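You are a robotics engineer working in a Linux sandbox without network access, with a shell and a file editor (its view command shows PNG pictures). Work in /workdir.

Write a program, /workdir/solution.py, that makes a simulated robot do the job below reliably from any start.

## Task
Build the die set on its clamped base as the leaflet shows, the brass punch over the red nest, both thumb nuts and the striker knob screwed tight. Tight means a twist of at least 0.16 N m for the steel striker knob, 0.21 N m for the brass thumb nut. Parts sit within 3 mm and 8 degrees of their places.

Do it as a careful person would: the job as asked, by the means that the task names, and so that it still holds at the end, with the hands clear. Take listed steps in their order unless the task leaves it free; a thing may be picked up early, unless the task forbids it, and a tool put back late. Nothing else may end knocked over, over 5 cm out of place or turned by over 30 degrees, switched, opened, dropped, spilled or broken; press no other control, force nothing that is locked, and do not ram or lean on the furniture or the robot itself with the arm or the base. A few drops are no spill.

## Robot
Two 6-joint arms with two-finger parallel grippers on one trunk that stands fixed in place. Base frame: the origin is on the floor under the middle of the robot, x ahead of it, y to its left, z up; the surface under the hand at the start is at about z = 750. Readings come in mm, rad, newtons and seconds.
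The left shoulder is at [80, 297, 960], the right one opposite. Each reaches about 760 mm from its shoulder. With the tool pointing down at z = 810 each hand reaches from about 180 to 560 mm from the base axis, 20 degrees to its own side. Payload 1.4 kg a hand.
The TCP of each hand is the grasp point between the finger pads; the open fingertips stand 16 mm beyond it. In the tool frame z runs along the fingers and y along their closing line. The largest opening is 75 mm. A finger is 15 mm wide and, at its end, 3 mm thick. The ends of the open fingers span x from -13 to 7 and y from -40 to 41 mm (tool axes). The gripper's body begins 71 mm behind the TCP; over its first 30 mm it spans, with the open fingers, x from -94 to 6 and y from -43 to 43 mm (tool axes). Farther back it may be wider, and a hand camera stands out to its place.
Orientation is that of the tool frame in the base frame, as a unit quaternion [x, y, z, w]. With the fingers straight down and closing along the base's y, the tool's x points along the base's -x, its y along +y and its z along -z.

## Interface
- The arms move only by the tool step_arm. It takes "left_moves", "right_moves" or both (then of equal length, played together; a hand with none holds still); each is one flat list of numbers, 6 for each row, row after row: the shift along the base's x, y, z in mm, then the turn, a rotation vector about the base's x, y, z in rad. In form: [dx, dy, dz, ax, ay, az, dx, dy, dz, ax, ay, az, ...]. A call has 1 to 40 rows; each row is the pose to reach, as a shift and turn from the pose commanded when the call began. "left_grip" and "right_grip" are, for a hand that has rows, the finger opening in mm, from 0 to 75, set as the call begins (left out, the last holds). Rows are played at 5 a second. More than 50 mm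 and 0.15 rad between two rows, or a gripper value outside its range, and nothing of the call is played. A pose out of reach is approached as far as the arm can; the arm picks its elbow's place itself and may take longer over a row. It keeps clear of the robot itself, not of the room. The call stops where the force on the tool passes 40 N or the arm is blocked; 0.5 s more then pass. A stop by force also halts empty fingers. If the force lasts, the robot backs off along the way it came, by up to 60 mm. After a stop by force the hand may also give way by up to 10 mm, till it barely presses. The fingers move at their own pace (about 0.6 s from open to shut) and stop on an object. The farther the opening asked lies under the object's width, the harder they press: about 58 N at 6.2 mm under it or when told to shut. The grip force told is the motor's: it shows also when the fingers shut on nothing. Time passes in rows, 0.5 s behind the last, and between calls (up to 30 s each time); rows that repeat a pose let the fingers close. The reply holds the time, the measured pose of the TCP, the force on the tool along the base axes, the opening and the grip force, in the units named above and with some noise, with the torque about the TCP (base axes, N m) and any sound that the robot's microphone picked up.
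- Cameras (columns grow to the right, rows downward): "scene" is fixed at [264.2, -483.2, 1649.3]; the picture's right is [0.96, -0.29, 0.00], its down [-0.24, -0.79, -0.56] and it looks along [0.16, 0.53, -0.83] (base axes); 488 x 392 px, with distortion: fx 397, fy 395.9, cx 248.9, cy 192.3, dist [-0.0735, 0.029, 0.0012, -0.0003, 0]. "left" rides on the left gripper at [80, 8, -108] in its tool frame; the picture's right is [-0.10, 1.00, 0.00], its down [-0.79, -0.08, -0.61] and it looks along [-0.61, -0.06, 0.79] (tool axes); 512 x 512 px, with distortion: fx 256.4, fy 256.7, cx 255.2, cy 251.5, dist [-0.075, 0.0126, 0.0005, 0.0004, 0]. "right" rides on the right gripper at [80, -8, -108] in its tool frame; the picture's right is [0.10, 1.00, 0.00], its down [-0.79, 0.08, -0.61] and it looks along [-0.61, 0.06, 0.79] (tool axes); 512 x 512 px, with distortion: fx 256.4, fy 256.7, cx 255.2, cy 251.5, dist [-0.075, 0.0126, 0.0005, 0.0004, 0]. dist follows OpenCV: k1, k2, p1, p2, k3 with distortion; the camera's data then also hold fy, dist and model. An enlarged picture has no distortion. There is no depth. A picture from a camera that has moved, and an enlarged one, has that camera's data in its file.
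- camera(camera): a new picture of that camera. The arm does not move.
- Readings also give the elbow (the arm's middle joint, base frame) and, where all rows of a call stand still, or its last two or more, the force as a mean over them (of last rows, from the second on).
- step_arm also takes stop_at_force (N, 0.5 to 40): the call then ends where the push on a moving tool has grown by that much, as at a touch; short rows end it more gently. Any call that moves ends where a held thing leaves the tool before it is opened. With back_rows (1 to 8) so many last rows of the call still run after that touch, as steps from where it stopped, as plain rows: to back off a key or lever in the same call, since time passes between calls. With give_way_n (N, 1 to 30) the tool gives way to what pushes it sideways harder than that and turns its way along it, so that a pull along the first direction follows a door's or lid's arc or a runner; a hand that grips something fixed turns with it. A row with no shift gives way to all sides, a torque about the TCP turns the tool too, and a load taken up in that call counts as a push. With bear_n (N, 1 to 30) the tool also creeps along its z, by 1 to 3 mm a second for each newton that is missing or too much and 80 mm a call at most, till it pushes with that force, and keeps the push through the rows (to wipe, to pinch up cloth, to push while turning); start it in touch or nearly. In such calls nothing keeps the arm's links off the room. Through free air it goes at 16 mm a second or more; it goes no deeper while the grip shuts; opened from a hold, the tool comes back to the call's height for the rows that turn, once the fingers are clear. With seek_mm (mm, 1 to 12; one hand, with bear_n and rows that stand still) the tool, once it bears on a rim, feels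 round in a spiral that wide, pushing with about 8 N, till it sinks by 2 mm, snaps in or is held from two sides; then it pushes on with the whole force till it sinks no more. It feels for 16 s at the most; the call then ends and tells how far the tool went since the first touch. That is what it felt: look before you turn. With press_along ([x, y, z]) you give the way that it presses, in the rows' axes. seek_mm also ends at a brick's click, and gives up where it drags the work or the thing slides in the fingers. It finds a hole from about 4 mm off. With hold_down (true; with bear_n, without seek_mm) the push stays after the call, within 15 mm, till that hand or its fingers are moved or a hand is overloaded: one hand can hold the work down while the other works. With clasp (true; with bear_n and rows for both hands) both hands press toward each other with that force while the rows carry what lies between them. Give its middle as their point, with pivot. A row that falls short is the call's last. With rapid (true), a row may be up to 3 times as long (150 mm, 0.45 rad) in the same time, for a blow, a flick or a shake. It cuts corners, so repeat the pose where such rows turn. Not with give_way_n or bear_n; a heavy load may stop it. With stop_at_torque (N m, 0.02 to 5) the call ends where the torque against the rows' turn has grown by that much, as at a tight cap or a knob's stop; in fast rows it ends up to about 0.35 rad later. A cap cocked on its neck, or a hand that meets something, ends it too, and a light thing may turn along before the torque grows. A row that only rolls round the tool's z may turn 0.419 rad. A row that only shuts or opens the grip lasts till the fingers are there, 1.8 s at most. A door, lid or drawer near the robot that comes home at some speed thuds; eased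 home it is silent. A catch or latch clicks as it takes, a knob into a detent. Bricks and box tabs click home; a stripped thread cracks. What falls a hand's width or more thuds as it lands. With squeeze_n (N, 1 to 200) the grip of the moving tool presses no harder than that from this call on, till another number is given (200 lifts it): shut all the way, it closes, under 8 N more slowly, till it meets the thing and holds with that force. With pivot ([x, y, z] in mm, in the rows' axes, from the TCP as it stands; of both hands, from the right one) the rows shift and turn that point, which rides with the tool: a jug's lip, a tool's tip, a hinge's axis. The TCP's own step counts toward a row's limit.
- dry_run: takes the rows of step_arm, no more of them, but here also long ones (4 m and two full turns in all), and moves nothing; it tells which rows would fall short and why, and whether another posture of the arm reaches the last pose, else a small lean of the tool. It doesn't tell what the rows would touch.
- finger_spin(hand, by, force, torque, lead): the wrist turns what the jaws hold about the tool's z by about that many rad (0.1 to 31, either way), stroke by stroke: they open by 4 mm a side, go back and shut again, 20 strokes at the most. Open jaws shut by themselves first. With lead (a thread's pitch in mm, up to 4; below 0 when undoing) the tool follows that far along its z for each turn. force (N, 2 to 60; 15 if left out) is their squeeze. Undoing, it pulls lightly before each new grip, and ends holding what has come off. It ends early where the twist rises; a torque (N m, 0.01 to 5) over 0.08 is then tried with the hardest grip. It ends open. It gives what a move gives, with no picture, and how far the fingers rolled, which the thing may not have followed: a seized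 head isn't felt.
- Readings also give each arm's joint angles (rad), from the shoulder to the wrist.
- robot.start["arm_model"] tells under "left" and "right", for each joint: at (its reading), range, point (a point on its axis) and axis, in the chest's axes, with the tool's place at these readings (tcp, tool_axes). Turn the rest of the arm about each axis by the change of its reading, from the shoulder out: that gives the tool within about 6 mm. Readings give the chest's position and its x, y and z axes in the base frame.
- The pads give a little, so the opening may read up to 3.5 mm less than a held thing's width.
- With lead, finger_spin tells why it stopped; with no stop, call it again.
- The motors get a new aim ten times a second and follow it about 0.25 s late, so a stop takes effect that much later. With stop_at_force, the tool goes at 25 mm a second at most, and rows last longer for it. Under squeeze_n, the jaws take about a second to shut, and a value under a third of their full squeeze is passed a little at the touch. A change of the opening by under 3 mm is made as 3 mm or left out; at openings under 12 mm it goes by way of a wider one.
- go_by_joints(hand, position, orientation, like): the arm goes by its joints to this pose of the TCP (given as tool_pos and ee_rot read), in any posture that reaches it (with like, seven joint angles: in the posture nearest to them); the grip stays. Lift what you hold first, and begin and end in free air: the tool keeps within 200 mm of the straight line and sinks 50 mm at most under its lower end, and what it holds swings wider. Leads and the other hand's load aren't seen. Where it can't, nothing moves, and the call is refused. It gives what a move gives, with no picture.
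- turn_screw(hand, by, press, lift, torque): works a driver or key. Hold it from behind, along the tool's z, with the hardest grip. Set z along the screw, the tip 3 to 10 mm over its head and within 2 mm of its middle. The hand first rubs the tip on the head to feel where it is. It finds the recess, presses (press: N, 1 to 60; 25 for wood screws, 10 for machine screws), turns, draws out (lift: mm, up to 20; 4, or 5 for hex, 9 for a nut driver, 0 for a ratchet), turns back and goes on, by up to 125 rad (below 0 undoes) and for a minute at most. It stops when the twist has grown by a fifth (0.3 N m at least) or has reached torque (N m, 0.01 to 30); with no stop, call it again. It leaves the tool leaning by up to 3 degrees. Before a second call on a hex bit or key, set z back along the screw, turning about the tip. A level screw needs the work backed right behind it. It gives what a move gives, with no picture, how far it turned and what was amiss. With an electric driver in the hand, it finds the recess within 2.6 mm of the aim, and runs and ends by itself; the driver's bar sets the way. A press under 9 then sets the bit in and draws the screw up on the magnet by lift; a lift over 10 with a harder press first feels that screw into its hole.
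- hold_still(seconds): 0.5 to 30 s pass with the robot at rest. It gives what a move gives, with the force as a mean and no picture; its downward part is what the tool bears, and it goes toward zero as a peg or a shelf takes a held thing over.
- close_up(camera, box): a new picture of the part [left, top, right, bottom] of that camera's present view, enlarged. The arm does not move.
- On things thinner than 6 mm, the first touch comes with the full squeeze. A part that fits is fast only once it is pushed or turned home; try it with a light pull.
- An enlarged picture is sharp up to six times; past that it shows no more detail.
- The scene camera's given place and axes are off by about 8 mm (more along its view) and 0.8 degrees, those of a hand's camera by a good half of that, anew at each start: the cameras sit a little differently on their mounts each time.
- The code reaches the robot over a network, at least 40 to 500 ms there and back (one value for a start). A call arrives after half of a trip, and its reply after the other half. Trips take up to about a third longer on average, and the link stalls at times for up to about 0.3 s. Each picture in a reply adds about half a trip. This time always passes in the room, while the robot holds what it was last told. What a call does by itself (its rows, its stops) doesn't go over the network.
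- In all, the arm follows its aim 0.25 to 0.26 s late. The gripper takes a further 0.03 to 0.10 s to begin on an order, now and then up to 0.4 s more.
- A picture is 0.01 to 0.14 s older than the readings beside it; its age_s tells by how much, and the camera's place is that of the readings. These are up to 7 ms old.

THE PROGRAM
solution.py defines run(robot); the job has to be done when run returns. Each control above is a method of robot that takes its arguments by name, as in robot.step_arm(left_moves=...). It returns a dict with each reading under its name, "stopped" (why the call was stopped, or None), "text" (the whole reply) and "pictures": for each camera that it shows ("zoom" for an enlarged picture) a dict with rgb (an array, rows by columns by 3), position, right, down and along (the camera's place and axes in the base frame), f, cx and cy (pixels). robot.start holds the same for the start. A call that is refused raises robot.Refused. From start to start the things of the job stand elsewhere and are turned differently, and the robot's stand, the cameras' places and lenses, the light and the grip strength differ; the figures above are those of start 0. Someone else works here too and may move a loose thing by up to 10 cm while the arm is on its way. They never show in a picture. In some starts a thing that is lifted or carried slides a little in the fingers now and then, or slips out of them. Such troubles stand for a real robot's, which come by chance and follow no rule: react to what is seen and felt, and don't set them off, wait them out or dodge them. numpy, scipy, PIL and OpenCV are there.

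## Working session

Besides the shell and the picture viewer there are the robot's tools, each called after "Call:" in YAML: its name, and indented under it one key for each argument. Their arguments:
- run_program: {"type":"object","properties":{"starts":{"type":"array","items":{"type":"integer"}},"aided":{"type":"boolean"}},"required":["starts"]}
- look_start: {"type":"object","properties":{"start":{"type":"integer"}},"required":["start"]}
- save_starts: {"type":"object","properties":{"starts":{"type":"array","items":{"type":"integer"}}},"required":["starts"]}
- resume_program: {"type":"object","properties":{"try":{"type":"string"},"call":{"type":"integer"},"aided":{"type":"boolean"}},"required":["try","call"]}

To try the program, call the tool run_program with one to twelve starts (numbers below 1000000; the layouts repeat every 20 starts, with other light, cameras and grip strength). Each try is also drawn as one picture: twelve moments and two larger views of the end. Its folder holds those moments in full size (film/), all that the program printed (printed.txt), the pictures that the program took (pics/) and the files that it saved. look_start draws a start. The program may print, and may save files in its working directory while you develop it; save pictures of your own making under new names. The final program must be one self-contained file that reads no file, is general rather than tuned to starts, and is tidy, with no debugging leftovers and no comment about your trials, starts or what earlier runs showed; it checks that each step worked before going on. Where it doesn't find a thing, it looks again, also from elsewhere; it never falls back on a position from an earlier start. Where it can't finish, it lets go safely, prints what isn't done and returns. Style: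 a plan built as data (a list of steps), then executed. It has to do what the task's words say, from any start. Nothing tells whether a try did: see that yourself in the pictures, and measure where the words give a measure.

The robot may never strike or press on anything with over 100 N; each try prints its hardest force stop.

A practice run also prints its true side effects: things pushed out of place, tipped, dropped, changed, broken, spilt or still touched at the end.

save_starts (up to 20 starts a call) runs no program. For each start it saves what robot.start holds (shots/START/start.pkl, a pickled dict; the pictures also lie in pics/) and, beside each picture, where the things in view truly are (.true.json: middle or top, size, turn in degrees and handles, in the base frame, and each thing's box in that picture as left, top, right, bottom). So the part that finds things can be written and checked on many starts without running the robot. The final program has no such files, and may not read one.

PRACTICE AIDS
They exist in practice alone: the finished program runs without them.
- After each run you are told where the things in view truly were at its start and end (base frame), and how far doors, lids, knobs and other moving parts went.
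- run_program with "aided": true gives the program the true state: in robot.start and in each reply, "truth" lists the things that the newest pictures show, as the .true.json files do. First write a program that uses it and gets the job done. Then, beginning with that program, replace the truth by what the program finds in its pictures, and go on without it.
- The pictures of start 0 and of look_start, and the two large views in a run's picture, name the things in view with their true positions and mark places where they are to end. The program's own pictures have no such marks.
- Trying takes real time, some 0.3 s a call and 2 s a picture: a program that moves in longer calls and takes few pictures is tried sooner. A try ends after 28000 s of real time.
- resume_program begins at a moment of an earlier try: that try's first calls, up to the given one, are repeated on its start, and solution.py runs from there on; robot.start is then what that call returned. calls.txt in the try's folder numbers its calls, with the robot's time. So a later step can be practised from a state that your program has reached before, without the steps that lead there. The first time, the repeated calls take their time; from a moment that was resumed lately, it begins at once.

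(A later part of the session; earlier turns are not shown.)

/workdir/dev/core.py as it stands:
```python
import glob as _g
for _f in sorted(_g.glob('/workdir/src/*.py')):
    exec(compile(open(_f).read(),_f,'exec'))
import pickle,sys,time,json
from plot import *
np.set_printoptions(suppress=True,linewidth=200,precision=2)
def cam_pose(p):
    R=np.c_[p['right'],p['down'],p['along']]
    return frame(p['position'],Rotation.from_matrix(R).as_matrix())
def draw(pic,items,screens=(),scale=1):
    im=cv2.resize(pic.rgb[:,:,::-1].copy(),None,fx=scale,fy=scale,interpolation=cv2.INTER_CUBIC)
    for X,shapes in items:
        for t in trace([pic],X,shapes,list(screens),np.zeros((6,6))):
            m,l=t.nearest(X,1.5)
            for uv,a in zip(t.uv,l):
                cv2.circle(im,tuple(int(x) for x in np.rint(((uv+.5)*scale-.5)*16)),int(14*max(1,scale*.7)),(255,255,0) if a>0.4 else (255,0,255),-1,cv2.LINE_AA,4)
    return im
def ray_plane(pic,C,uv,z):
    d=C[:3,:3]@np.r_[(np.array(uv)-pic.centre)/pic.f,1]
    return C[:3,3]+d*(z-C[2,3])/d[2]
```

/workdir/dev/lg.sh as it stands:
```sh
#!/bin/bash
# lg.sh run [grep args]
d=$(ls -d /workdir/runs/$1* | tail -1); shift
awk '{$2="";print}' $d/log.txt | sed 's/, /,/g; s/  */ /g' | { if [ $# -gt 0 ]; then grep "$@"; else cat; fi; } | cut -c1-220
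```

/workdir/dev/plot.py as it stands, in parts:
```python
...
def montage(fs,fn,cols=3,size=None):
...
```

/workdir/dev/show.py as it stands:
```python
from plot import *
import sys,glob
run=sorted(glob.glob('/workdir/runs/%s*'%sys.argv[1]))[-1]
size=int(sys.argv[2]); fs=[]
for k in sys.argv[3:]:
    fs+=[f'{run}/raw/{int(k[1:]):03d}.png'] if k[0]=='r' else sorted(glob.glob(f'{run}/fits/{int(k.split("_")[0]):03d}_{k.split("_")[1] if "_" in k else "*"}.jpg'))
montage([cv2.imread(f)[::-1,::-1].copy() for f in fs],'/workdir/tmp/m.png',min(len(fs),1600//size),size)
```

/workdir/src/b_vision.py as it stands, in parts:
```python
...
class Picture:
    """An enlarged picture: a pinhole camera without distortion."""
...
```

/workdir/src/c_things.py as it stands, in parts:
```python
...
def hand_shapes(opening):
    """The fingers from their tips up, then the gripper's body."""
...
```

```bash
cd /workdir && dev/lg.sh 010 | tail -n +19
```

```text
27 at part [-1.79,1.35,0.16] F [-0.5,-0.6,2.4]
28 closed 39.5 F [-3.4,-1.1,4.3]
29 lifted 39.5 F [0.0,0.0,-5.5]
30 still [-0.4,-0.3,-4.3] [0.05,-0.08,-0.01] [2.46,-5.65,-6.31,9.64,10.4,11.84]
31 fit#11 silver share 0.92 n 198 moved [0.15,-0.06,-0.03] [-0.0,-0.2,0.0] f [572]
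31 grip [1.56,-0.08,-0.46] [-0.09,0.04,-0.25]
36 fit#12 silver share 0.86 n 183 moved [1.03,-0.08,-4.43] [-0.1,-0.7,-0.2] f [385]
36 fit#13 base share 0.28 n 55 moved [-0.23,-1.21,1.09] [-0.2,0.2,-0.1] f [385]
36 rel [1.6,-45.21,54.64] [0.11,-0.07,0.14] F [8.0,5.7,-1.2] w 39.2
38 fit#14 silver share 0.86 n 185 moved [0.07,-0.01,-0.05] [-0.0,-0.0,-0.0] f [391]
38 fit#15 base share 0.29 n 56 moved [-0.58,-1.69,-0.09] [-0.2,0.0,0.1] f [391]
38 rel [0.34,-44.24,54.77] [0.25,0.13,0.11] F [0.7,0.3,0.0] w 39.2
40 fit#16 silver share 0.85 n 182 moved [0.1,-0.0,-0.08] [0.0,-0.0,-0.1] f [390]
40 fit#17 base share 0.65 n 43 moved [-3.71,0.14,-1.88] [0.0,0.5,-0.0] f [390]
40 rel [3.84,-1.78,56.03] [-0.64,-0.47,-0.04] F [-10.3,-3.6,-5.0] w 39.2
41 down 50 [-0.73,-0.18,50.19] [-0.11,-0.04,0.13] F [5.1,2.5,-1.5]
42 down 46 [0.07,0.58,44.11] [-0.09,-0.01,-0.27] F [11.4,6.4,0.1]
43 down 43 [-1.28,0.26,41.76] [0.19,0.15,-0.01] F [-3.3,-2.1,-4.0]
44 down 38 [0.8,-0.05,34.96] [-0.21,-0.06,-0.17] F [-3.7,-3.2,-2.5]
45 down 28 [-0.13,-0.53,26.43] [-0.05,0.05,-0.05] F [9.9,6.3,-1.1]
46 down 24 [-0.35,-0.07,23.8] [-0.13,0.19,-0.09] F [-8.6,-4.5,-2.3]
47 down 20 [0.44,-0.96,20.9] [-0.33,0.11,-0.07] F [2.4,0.8,3.2]
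48 down 17 [-0.59,-1.14,20.39] [-0.18,0.25,-0.07] F [1.9,1.3,6.3]
49 fit#18 silver share 0.86 n 174 moved [0.05,0.02,-0.02] [0.0,0.0,0.0] f [375]
49 fit#19 base share 0.4 n 57 moved [-0.56,-2.65,-0.47] [-0.2,0.0,-0.1] f [375]
49 rel [-2.05,0.97,19.51] [0.06,0.59,0.04] F [1.9,1.3,6.3] w 39.2
50 opened 50.3 [-0.4,0.4,0.6]
52 fit#20 base share 0.35 n 73 moved [0.03,-1.99,3.14] [-0.5,0.1,0.1] f [430]
53 fit#21 silver share 0.47 n 106 moved [-0.75,0.33,11.52] [0.4,-0.6,0.0] f [474]
53 placed silver [0.2,-0.08,10.76] [0.58,0.38]
53 STATE silver call 53
53 choose brass punch [21.08,40.0,50.0,-20.0,10.7,11.1]
57 fit#22 punch block share 0.74 n 97 moved [-2.42,2.7,-2.25] [1.5,0.0,-0.2] f [664]
58 fit#23 brass punch share 0.62 n 44 moved [1.43,-2.14,0.98] [-0.0,0.0,-0.0] f [1450]
60 fit#24 brass punch share 0.56 n 38 moved [1.42,-0.97,-0.76] [0.0,-0.1,-0.0] f [1428]
65 fit#25 brass punch share 0.59 n 39 moved [0.98,-0.85,-0.58] [0.0,-0.1,0.0] f [1444]
65 at part [2.19,-0.51,0.46] F [-11.1,-3.8,0.5]
66 closed 17.4 F [-10.9,-4.9,0.8]
67 fit#26 brass punch share 0.73 n 19 moved [1.16,-0.11,0.02] [-0.0,-2.5,-0.0] f [1442]
67 grip [-2.18,0.03,-0.6] [0.14,-3.52,-0.12]
68 lifted 17.4 F [-3.8,-1.1,-2.8]
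69 fit#27 brass punch share 0.66 n 56 moved [1.66,-0.42,-0.35] [-0.3,-0.7,-0.0] f [1444]
69 grip [-2.82,-0.17,0.43] [0.36,-4.19,-0.27]
74 fit#28 brass punch share 0.68 n 58 moved [2.04,0.1,0.27] [0.0,-2.6,-0.0] f [441,1092]
74 fit#29 silver share 0.35 n 91 moved [1.54,0.94,-0.71] [3.3,0.0,0.2] f [441,1092]
74 rel [-1.77,-1.83,42.65] [0.64,5.91] F [1.9,2.1,1.5] w 17.4
```

```bash
cd /workdir/dev && python3 show.py 010 520 15 17 19 20 21 28_1
```

```text
(no output)
```

View /workdir/tmp/m.png

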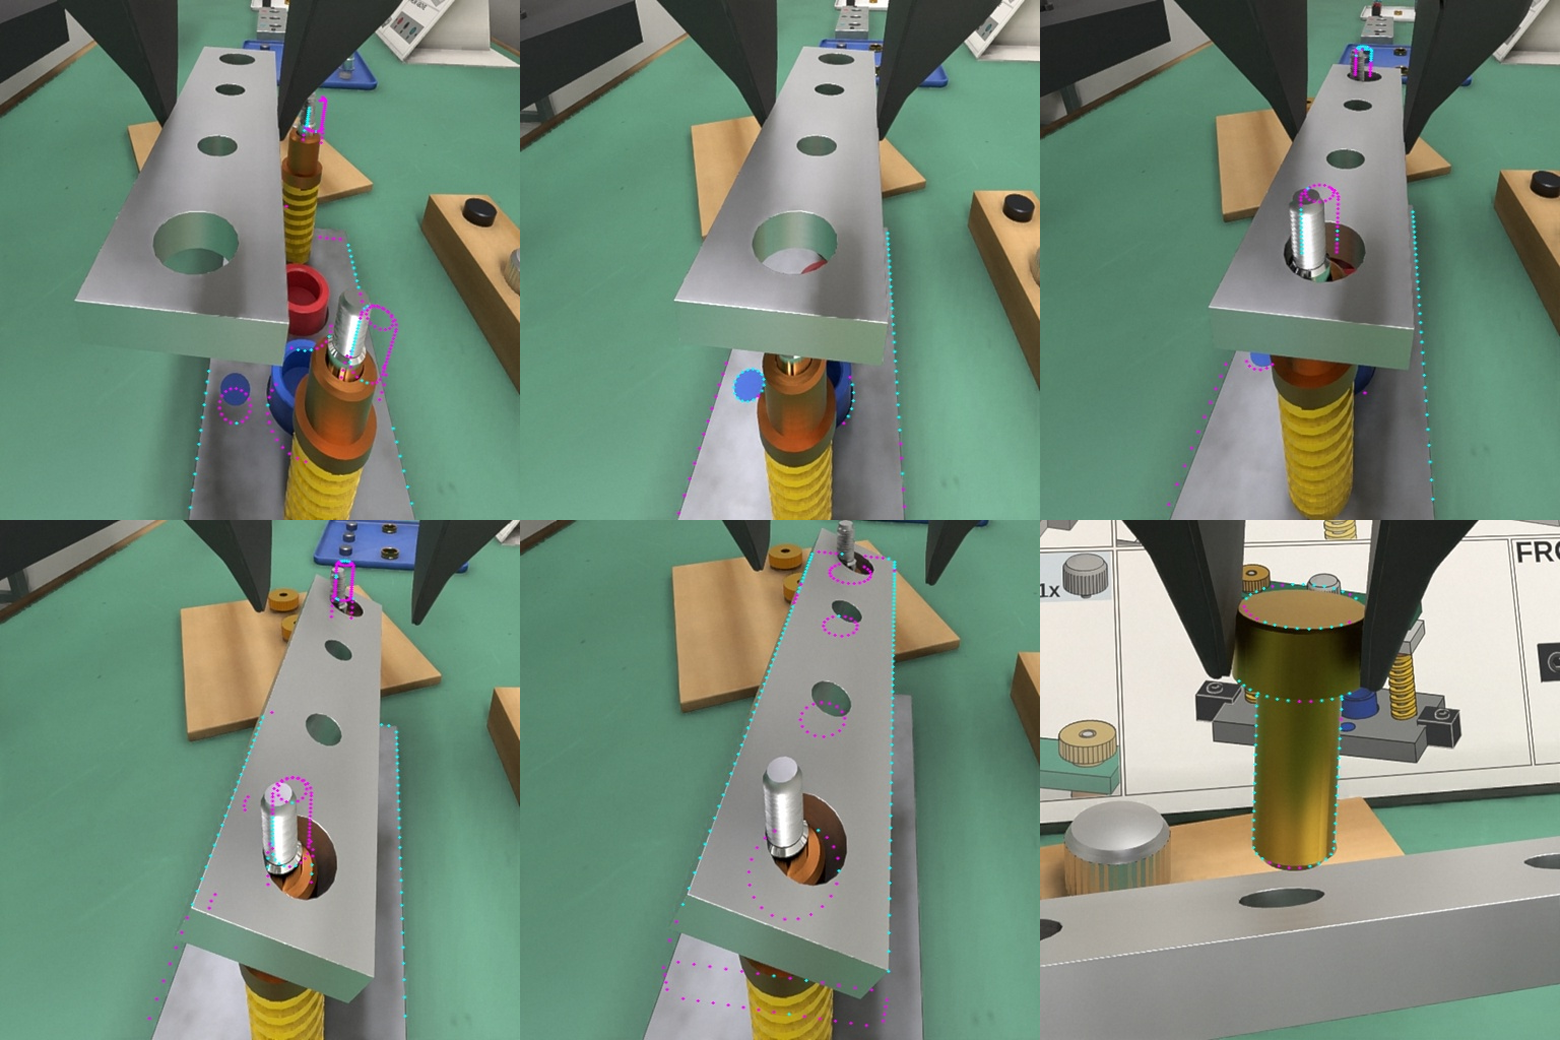

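```bash
cd /workdir/dev && cat > off.py <<'E'
from core import *
from t15 import build
import glob
def load(run):
    d=sorted(glob.glob('/workdir/runs/%s*'%run))[-1]; F=pickle.load(open(d+'/fits.pkl','rb'))
    for i,f in enumerate(F): f['dir']=d; f['i']=i
    return F
def pics(f): return [Picture(dict(rgb=cv2.imread('%s/raw/%03d.png'%(f['dir'],k))[:,:,::-1],f=ff,cx=cx,cy=cy)) for k,ff,cx,cy in f['pics']]
def hand_screen(f): return [(inv(f['mount']),hand_shapes(round(f['width'])),0.8)]
E
python3 - <<'E'
from off import *
F=load('009');G=load('010')
ims=[pics(F[k])[-1].rgb[::-1,::-1,::-1].copy() for k in (65,68)]+[pics(G[28])[-1].rgb[::-1,::-1,::-1].copy()]
montage(ims,'../tmp/m.png',3)
E
```

```text
(no output)
```

View /workdir/tmp/m.png

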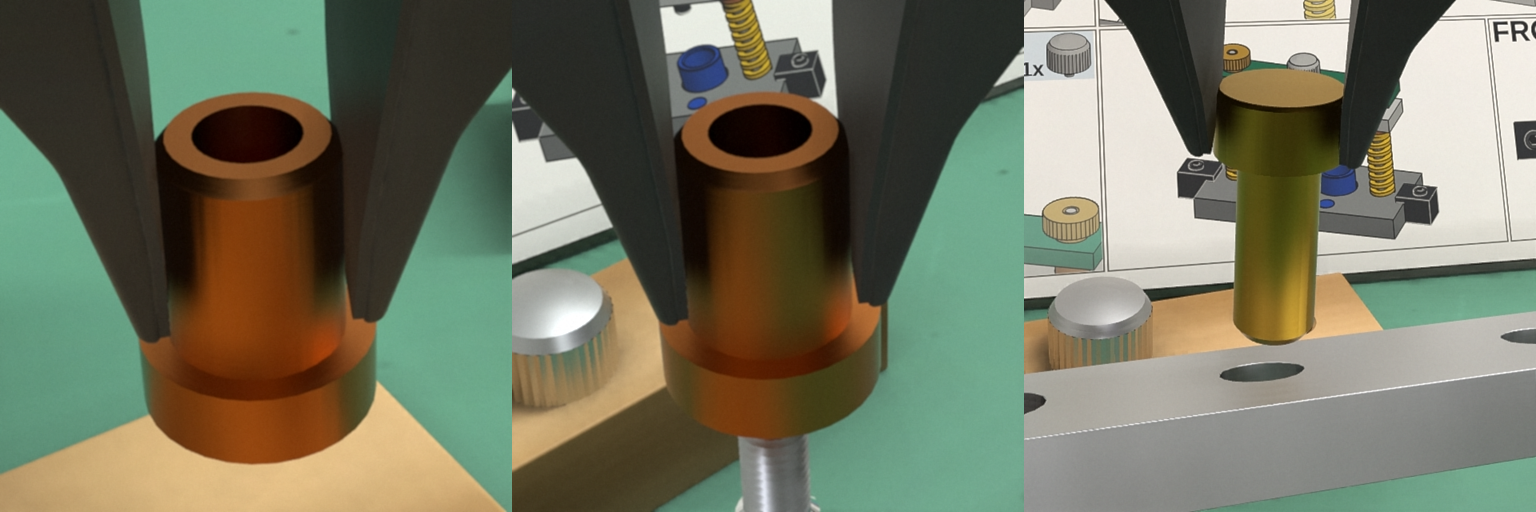

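```bash
cd /workdir; ls; ls src dev runs; wc -l src/*.py dev/*.py; cat solution.py
```

```text
dev
pics
runs
shots
solution.py
src
start0
tmp
dev:
__pycache__
bundle.py
core.py
dbg.py
e1.py
e2.py
e3.py
ex.py
kin.py
lg.sh
mock.py
off.py
plot.py
show.py
t1.py
t10.py
t11.py
t12.py
t13.py
t14.py
t15.py
t16.py
t17.py
t2.py
t3.py
t4.py
t5.py
t6.py
t7.py
t8.py
t9.py

runs:
002_start2
003_start0
004_start0
005_start0
005_start13
005_start5
005_start8
006_start0
007_start0
008_start0
009_start0
010_start0

src:
a_geometry.py
b_vision.py
c_things.py
d_arm.py
e_scene.py
g_skills.py
  266 src/a_geometry.py
  152 src/b_vision.py
  121 src/c_things.py
  174 src/d_arm.py
   84 src/e_scene.py
   75 src/g_skills.py
   52 dev/bundle.py
   20 dev/core.py
   53 dev/dbg.py
   27 dev/e1.py
   78 dev/e2.py
   67 dev/e3.py
   33 dev/ex.py
   37 dev/kin.py
   33 dev/mock.py
    9 dev/off.py
   27 dev/plot.py
    7 dev/show.py
   27 dev/t1.py
   22 dev/t10.py
   57 dev/t11.py
   30 dev/t12.py
   14 dev/t13.py
    5 dev/t14.py
   31 dev/t15.py
   14 dev/t16.py
   16 dev/t17.py
   19 dev/t2.py
   15 dev/t3.py
   21 dev/t4.py
   39 dev/t5.py
   64 dev/t6.py
   25 dev/t7.py
   24 dev/t8.py
   45 dev/t9.py
 1783 total
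import sys
sys.path.insert(0,'/workdir/dev')
from e3 import run
```

```bash
cd /workdir; cat src/a_geometry.py src/b_vision.py
```

```text
import functools
import itertools
from collections import namedtuple

import cv2
import numpy as np
from scipy.spatial import ConvexHull
from scipy.spatial.transform import Rotation

# ---------------------------------------------------------------- frames

UP = np.array([0.0, 0.0, 1.0])
norm = np.linalg.norm


def unit(v):
    return np.asarray(v, float) / max(norm(v), 1e-9)


def turn(vector):
    return Rotation.from_rotvec(np.asarray(vector, float)).as_matrix()


def turn_of(R):
    return Rotation.from_matrix(R).as_rotvec()


def frame(p=(0, 0, 0), R=None):
    T = np.eye(4)
    T[:3, 3] = p
    if R is not None:
        T[:3, :3] = R
    return T


def flat(x, y, z, yaw=0.0):
    """An upright frame; yaw in degrees."""
    return frame((x, y, z), turn(UP * np.radians(yaw)))


def inv(T):
    return frame(-T[:3, :3].T @ T[:3, 3], T[:3, :3].T)


def apply(T, P):
    return np.asarray(P, float) @ T[:3, :3].T + T[:3, 3]


def about(point, vector):
    """The motion that turns by a rotation vector about a point."""
    R = turn(vector)
    return frame(point - R @ point, R)


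def shifted(T, d):
    return frame(T[:3, 3] + d, T[:3, :3])


def between(A, B, s):
    w = turn_of(B[:3, :3] @ A[:3, :3].T)
    return frame(A[:3, 3] + s * (B[:3, 3] - A[:3, 3]), turn(s * w) @ A[:3, :3])


def gap(A, B):
    """Distance in mm and angle in degrees between two frames."""
    return norm(A[:3, 3] - B[:3, 3]), np.degrees(norm(turn_of(A[:3, :3] @ B[:3, :3].T)))


def yaw_of(T):
    return np.degrees(np.arctan2(T[1, 0], T[0, 0]))


def lean_of(T):
    return np.degrees(np.arccos(np.clip(T[2, 2], -1, 1)))


def wrap(degrees, period=360.0):
    return (degrees + period / 2) % period - period / 2


def swing(a, b):
    """The least rotation vector that takes direction a to direction b."""
    c = np.cross(a, b)
    return unit(c) * np.arctan2(norm(c), np.dot(a, b))


def tool_axes(heading, tilt, bank=0.0):
    """Tool pointing down, its camera looking toward `heading`, the fingers tilted that way."""
    return Rotation.from_euler("ZXY", [heading, bank, -tilt], degrees=True).as_matrix() @ np.diag([-1.0, 1, -1])


def carry(T):
    """The matrix that takes twists from a frame to its parent."""
    R = T[:3, :3]
    return np.block([[R, np.cross(T[:3, 3], R.T).T], [np.zeros((3, 3)), R]])


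def twist_of(T):
    return np.r_[T[:3, 3], turn_of(T[:3, :3])]


def modes(T, shift, angle):
    """Doubt about a frame: twists (columns) for shifts in mm and turns in degrees along its axes."""
    return carry(T) * np.r_[np.broadcast_to(shift, 3), np.radians(np.broadcast_to(angle, 3))]


# ---------------------------------------------------------------- shapes


class Solid:
    """A convex body given by its corners."""

    def __init__(self, corners):
        self.corners = np.asarray(corners, float)
        planes = ConvexHull(self.corners).equations
        self.planes = planes[np.unique(planes.round(4), axis=0, return_index=True)[1]]
        self.middle = (self.corners.min(0) + self.corners.max(0)) / 2
        self.radius = norm(self.corners - self.middle, axis=1).max()

    def distance(self, P):
        return (P @ self.planes[:, :3].T + self.planes[:, 3]).max(1)

    def skin(self, step):
        """Points all over the surface, about `step` apart."""
        spans = [np.linspace(a, b, int((b - a) / step) + 2) for a, b in zip(self.corners.min(0), self.corners.max(0))]
        grid = np.stack(np.meshgrid(*spans), -1).reshape(-1, 3)
        heights = grid @ self.planes[:, :3].T + self.planes[:, 3]
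        height = heights.max(1)
        return (grid - height[:, None] * self.planes[heights.argmax(1), :3])[np.abs(height) < step / 2]

    def hides(self, eye, P, margin):
        """Which points lie behind the body, grown by `margin`, as seen from `eye`."""
        start = self.planes[:, :3] @ eye + self.planes[:, 3] - margin
        rate = (P - eye) @ self.planes[:, :3].T
        t = -start / np.where(np.abs(rate) < 1e-9, 1e-9, rate)
        enter = np.where(rate < 0, t, 0).max(1)
        leave = np.where(rate < 0, 1, t).min(1)
        return np.maximum(enter, 0) < np.minimum(leave, 1)


def box_corners(xs, ys, zs):
    return list(itertools.product(xs, ys, zs))


def circle(n):
    a = (np.arange(n) + 0.5) * 2 * np.pi / n
    return np.c_[np.cos(a), np.sin(a), np.zeros(n)]


class Shape:
    """Something with edges to find in a picture, and solids that hide others or stand in the way."""
    solids = ()

    def edges(self, eye):
        """Points on the edges, the edges' directions there, and which of them show from `eye`."""
        return np.zeros((0, 3)), np.zeros((0, 3)), np.zeros(0, bool)


class Obstacle(Shape):
    def __init__(self, corners):
        self.solids = [Solid(corners)]


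class Ring(Shape):
    """A level circle: the rim of a hole or of a painted dot."""

    def __init__(self, x, y, z, r):
        out = circle(int(np.clip(2.5 * r, 16, 32)))
        self.points, self.along, self.z = out * r + (x, y, z), np.cross(UP, out), z

    def edges(self, eye):
        return self.points, self.along, np.full(len(self.points), eye[2] > self.z)


class Block(Shape):
    """A box; its lowest edges, which lie in shadow when it stands on something, count only if `foot`."""

    def __init__(self, xs, ys, zs, step=5.0, foot=True):
        self.solids = [Solid(box_corners(xs, ys, zs))]
        span, eye3, rows = np.array([xs, ys, zs], float), np.eye(3), []
        for a, i, j in itertools.product(range(3), (0, 1), (0, 1)):
            b, c = (a + 1) % 3, (a + 2) % 3
            if not foot and ((b == 2 and i == 0) or (c == 2 and j == 0)):
                continue
            n = max(2, round((span[a, 1] - span[a, 0]) / step))
            for s in (np.arange(n) + 1) / (n + 1):
                p = eye3[a] * (span[a, 0] + s * np.ptp(span[a])) + eye3[b] * span[b, i] + eye3[c] * span[c, j]
                rows.append([p, eye3[a], eye3[b] * (2 * i - 1), eye3[c] * (2 * j - 1)])
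        self.points, self.along, self.face_a, self.face_b = np.array(rows).transpose(1, 0, 2)

    def edges(self, eye):
        view = eye - self.points
        view /= norm(view, axis=1)[:, None]
        a, b = (view * self.face_a).sum(1), (view * self.face_b).sum(1)
        grazing = (np.minimum(a, b) > 0) & (np.minimum(a, b) < 0.12)
        return self.points, self.along, (np.maximum(a, b) > 0.05) & ~grazing


class Lathe(Shape):
    """An upright turned part. `profile` is (radius, z) from the bottom up; its outline counts as
    edges, and so do the circles at the profile points listed in `creases`."""

    def __init__(self, profile, creases=(), x=0.0, y=0.0, step=2.0):
        self.profile, self.creases, self.step = np.array(profile, float), creases, step
        self.origin = np.array([x, y, 0.0])
        d = np.diff(self.profile, axis=0)
        self.normals = np.vstack([(0, -1), np.c_[d[:, 1], -d[:, 0]] / norm(d, axis=1)[:, None], (0, 1)])
        runs = np.split(self.profile, 1 + np.flatnonzero(np.abs(d[:, 1]) < 1e-6))
        self.solids = [Solid(np.vstack([circle(16) * r + UP * z for r, z in run]) + self.origin) for run in runs]

    def edges(self, eye):
        eye = eye - self.origin
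        points, along, shows = [], [], []
        for i, (r, z) in enumerate(self.profile):
            out = circle(int(np.clip(2 * np.pi * r / self.step, 16, 40)))
            P = out * r + UP * z
            below, above = (((eye - P) * (out * n[0] + UP * n[1])).sum(1) > 0 for n in self.normals[i:i + 2])
            points.append(P)
            along.append(np.cross(UP, out))
            shows.append((below != above) | (below & above & (i in self.creases)))
        for (r0, z0), (r1, z1), (nr, nz) in zip(self.profile, self.profile[1:], self.normals[1:]):
            n = int((z1 - z0) / self.step + 0.25)
            if n == 0:
                continue
            cosine = (r0 - nz * (eye[2] - z0) / nr) / max(np.hypot(*eye[:2]), 1e-6)
            for side in (-1, 1):
                a = np.arctan2(eye[1], eye[0]) + side * np.arccos(np.clip(cosine, -1, 1))
                out = np.array([np.cos(a), np.sin(a), 0])
                A, B = out * r0 + UP * z0, out * r1 + UP * z1
                points.append(A + np.outer((np.arange(n) + 0.5) / n, B - A))
                along.append(np.tile(unit(B - A), (n, 1)))
                shows.append(np.full(n, abs(cosine) < 1))
        return np.vstack(points) + self.origin, np.vstack(along), np.concatenate(shows)


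class Lines(Shape):
    """Straight edges that always show."""

    def __init__(self, segments, step=2.0):
        points, along = [], []
        for A, B in np.array(segments, float):
            n = max(2, round(norm(B - A) / step))
            points.append(A + np.outer((np.arange(n) + 0.5) / n, B - A))
            along.append(np.tile(unit(B - A), (n, 1)))
        self.points, self.along = np.vstack(points), np.vstack(along)

    def edges(self, eye):
        return self.points, self.along, np.ones(len(self.points), bool)


def edges_of(shapes, eye):
    return [np.concatenate(x) for x in zip(*(s.edges(eye) for s in shapes))]


def hidden(P, screens):
    """Which points (camera frame) lie behind screens, each a (pose, shapes, margin)."""
    out = np.zeros(len(P), bool)
    for X, shapes, margin in screens:
        back = inv(X)
        eye, Q = back[:3, 3], apply(back, P)
        rays = (Q - eye) / norm(Q - eye, axis=1)[:, None]
        for solid in (s for shape in shapes for s in shape.solids):
            near = ~out & (norm(np.cross(rays, solid.middle - eye), axis=1) < solid.radius + 3)
            if near.any():
                out[near] = solid.hides(eye, Q[near], margin)
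    return out
# ---------------------------------------------------------------- fitting shapes to pictures


class Picture:
    """An enlarged picture: a pinhole camera without distortion."""

    def __init__(self, data):
        self.rgb, self.f = data["rgb"], float(data["f"])
        self.centre = np.array([data["cx"], data["cy"]], float)
        self.size = np.array(self.rgb.shape[1::-1])
        self.smooth = cv2.GaussianBlur(np.sqrt(self.rgb.astype(np.float32) + 4) * 22, (0, 0), 0.8)

    def project(self, P):
        return P[..., :2] / np.maximum(P[..., 2:], 1) * self.f + self.centre

    def shows(self, P, border=4):
        uv = self.project(P)
        return (P[..., 2] > 20) & (uv > border).all(-1) & (uv < self.size - 1 - border).all(-1)

    def sample(self, uv, image=None):
        uv = np.asarray(uv, np.float32)
        grid = uv.reshape(len(uv), -1, 2)
        image = self.smooth if image is None else image
        out = cv2.remap(image, grid, None, cv2.INTER_LINEAR, borderMode=cv2.BORDER_REPLICATE)
        return out.reshape(uv.shape[:-1] + image.shape[2:])

    def edge_profiles(self, uv, normal, reach):
        """How clearly an edge runs across each normal, pixel by pixel, from 0 to 1."""
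        steps = np.arange(-reach - 1, reach + 2)[None, None, :, None]
        sides = np.array([-2.0, 0.0, 2.0])[None, :, None, None]
        tangent = normal[:, ::-1] * (1, -1)
        colour = self.sample(uv[:, None, None] + steps * normal[:, None, None] + sides * tangent[:, None, None])
        across = norm((colour[:, :, 2:] - colour[:, :, :-2]).mean(1), axis=-1) / 2
        lengthwise = norm(colour[:, 2, 1:-1] - colour[:, 0, 1:-1], axis=-1) / 4
        clear = np.maximum(across - 0.7 * lengthwise, 0)
        return across, clear ** 2 / (clear ** 2 + 3.0 ** 2)


Fit = namedtuple("Fit", "pose doubt share count")


def moved(X, twist):
    return frame(twist[:3], turn(twist[3:])) @ X


class Traces:
    """The edges that a picture shows near those of a body at pose X (camera frame)."""

    def __init__(self, picture, X, P, along, doubt, most):
        self.picture, self.P = picture, P
        Q = apply(X, P)
        self.uv = picture.project(Q)
        tangent = picture.project(Q + 0.1 * along @ X[:3, :3].T) - self.uv
        self.normal = tangent[:, ::-1] * (1, -1) / np.maximum(norm(tangent, axis=1), 1e-9)[:, None]
        self.scale = picture.f / Q[:, 2]
        spread = norm(self.rates(X) @ doubt, axis=1)
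        self.reach = int(np.clip(np.ceil(3 * np.percentile(spread, 90)), 4, most))
        strength, clear = picture.edge_profiles(self.uv, self.normal, self.reach)
        a, b, c = strength[:, :-2], strength[:, 1:-1], strength[:, 2:]
        self.peaks = np.where((b >= a) & (b > c), clear[:, 1:-1], 0)
        self.peaks *= np.sqrt(b / np.maximum(cv2.dilate(b, np.ones((1, 9), np.uint8)), 1e-6))
        self.offsets = np.arange(1 - self.reach, self.reach) + 0.5 * (c - a) / np.maximum(2 * b - a - c, 1e-6)
        self.noise = np.hypot(0.5, 0.12 * self.scale)

    def rates(self, X):
        """Pixels along each normal for a twist of the body."""
        Q = apply(X, self.P)
        pull = np.c_[self.normal, -(self.normal * Q[:, :2]).sum(1) / Q[:, 2]] * (self.picture.f / Q[:, 2:])
        return np.c_[pull, np.cross(Q, pull)]

    def misses(self, X):
        now = ((self.picture.project(apply(X, self.P)) - self.uv) * self.normal).sum(1)
        return self.offsets - now[:, None]

    def nearest(self, X, slack):
        """For each point the miss to the likeliest edge, and how likely that is."""
        miss = self.misses(X)
        likely = self.peaks * np.exp(-0.5 * np.minimum((miss / (slack * self.noise[:, None])) ** 2, 50))
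        best = likely.argmax(1)[:, None]
        return np.take_along_axis(miss, best, 1)[:, 0], np.take_along_axis(likely, best, 1)[:, 0]

    def votes(self, shifts, width):
        """Summed edge evidence for trial shifts (trials by points, pixels)."""
        k = np.exp(-0.5 * (np.arange(-int(2.5 * width), int(2.5 * width) + 1) / width) ** 2)
        n, pad = self.peaks.shape[1], len(k) // 2
        wide = np.pad(self.peaks, ((0, 0), (pad, pad)))
        table = np.max([wide[:, i:i + n] * w for i, w in enumerate(k)], axis=0)
        table = np.pad(table, ((0, 0), (1, 1)))
        column = np.clip(np.rint(shifts).astype(np.int32) + self.reach, 0, n + 1)
        return table[np.arange(len(table)), column].sum(1)


def trace(pictures, X, shapes, screens, doubt, most=70):
    eye = inv(X)[:3, 3]
    P, along, shows = edges_of(shapes, eye)
    P, along = P[shows], along[shows]
    Q = apply(X, P)
    endwise = np.abs((along * (P - eye)).sum(1)) > 0.97 * norm(P - eye, axis=1)
    free = ~hidden(Q, [(X, shapes, -0.25)] + screens) & ~endwise
    out = []
    for picture in sorted(pictures, key=lambda p: -p.f):
        use = free & picture.shows(Q)
        if use.sum() >= 4:
            out.append(Traces(picture, X, P[use], along[use], doubt, most))
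            free &= ~use
    return out


def polish(traces, X0, doubt, u, slacks):
    """Robust least squares for the pose moved(X0, doubt @ u), with u held near 0."""
    for slack in slacks:
        X = moved(X0, doubt @ u)
        H, g, score = np.eye(len(u)), -u, -0.5 * u @ u
        for t in traces:
            miss, likely = t.nearest(X, slack)
            J = t.rates(X) @ doubt
            w = likely / (2 * t.noise) ** 2
            H, g, score = H + J.T @ (J * w[:, None]), g + J.T @ (w * miss), score + likely.sum()
        u = u + np.linalg.solve(H, g)
    return score, u, H


def search(traces, X, doubt, rng):
    """Likely poses within the doubt: random trials that gather round the best ones."""
    rates = [(t.rates(X) @ doubt).astype(np.float32) for t in traces]
    extent = max(np.percentile(norm(r, axis=1), 80) for r in rates)
    trials, radius = np.vstack([np.zeros(6), 1.2 * rng.standard_normal((2500, 6))]), 1.0
    while True:
        width = max(1.5, 0.3 * extent * radius)
        score = sum(t.votes(trials.astype(np.float32) @ r.T, width) for t, r in zip(traces, rates))
        best = trials[np.argsort(0.5 * (trials ** 2).sum(1) - score)]
        if width <= 1.5:
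            return best[[0, 1, 3, 7, 15]]
        radius *= 0.55
        trials = np.vstack([best[:30], np.repeat(best[:30], 40, 0) + 0.6 * radius * rng.standard_normal((1200, 6))])


def fit(pictures, X, shapes, doubt, screens=()):
    """The pose in the camera's frame, near X, at which the shapes' edges lie on the pictures' edges.
    Also the doubt left, and the share and number of the edge points that were found."""
    values, vectors = np.linalg.eigh(doubt @ doubt.T)
    doubt = vectors * np.sqrt(np.maximum(values, 0))
    traces = trace(pictures, X, shapes, list(screens), doubt)
    if not traces:
        return Fit(X, doubt, 0.0, 0)
    starts = [np.zeros(6), *search(traces, X, doubt, np.random.default_rng(0))]
    _, u, H = max((polish(traces, X, doubt, s, (4, 3, 2, 2, 1.5, 1.5)) for s in starts), key=lambda r: r[0])
    traces = trace(pictures, moved(X, doubt @ u), shapes, list(screens), doubt * 0)
    _, u, H = polish(traces, X, doubt, u, (3, 2, 2, 1.5, 1.5, 1.5))
    X = moved(X, doubt @ u)
    found = np.concatenate([t.nearest(X, 1.5)[1] for t in traces] + [[0]])
    return Fit(X, doubt @ np.linalg.cholesky(np.linalg.inv(H)), found.mean(), found.sum())
```

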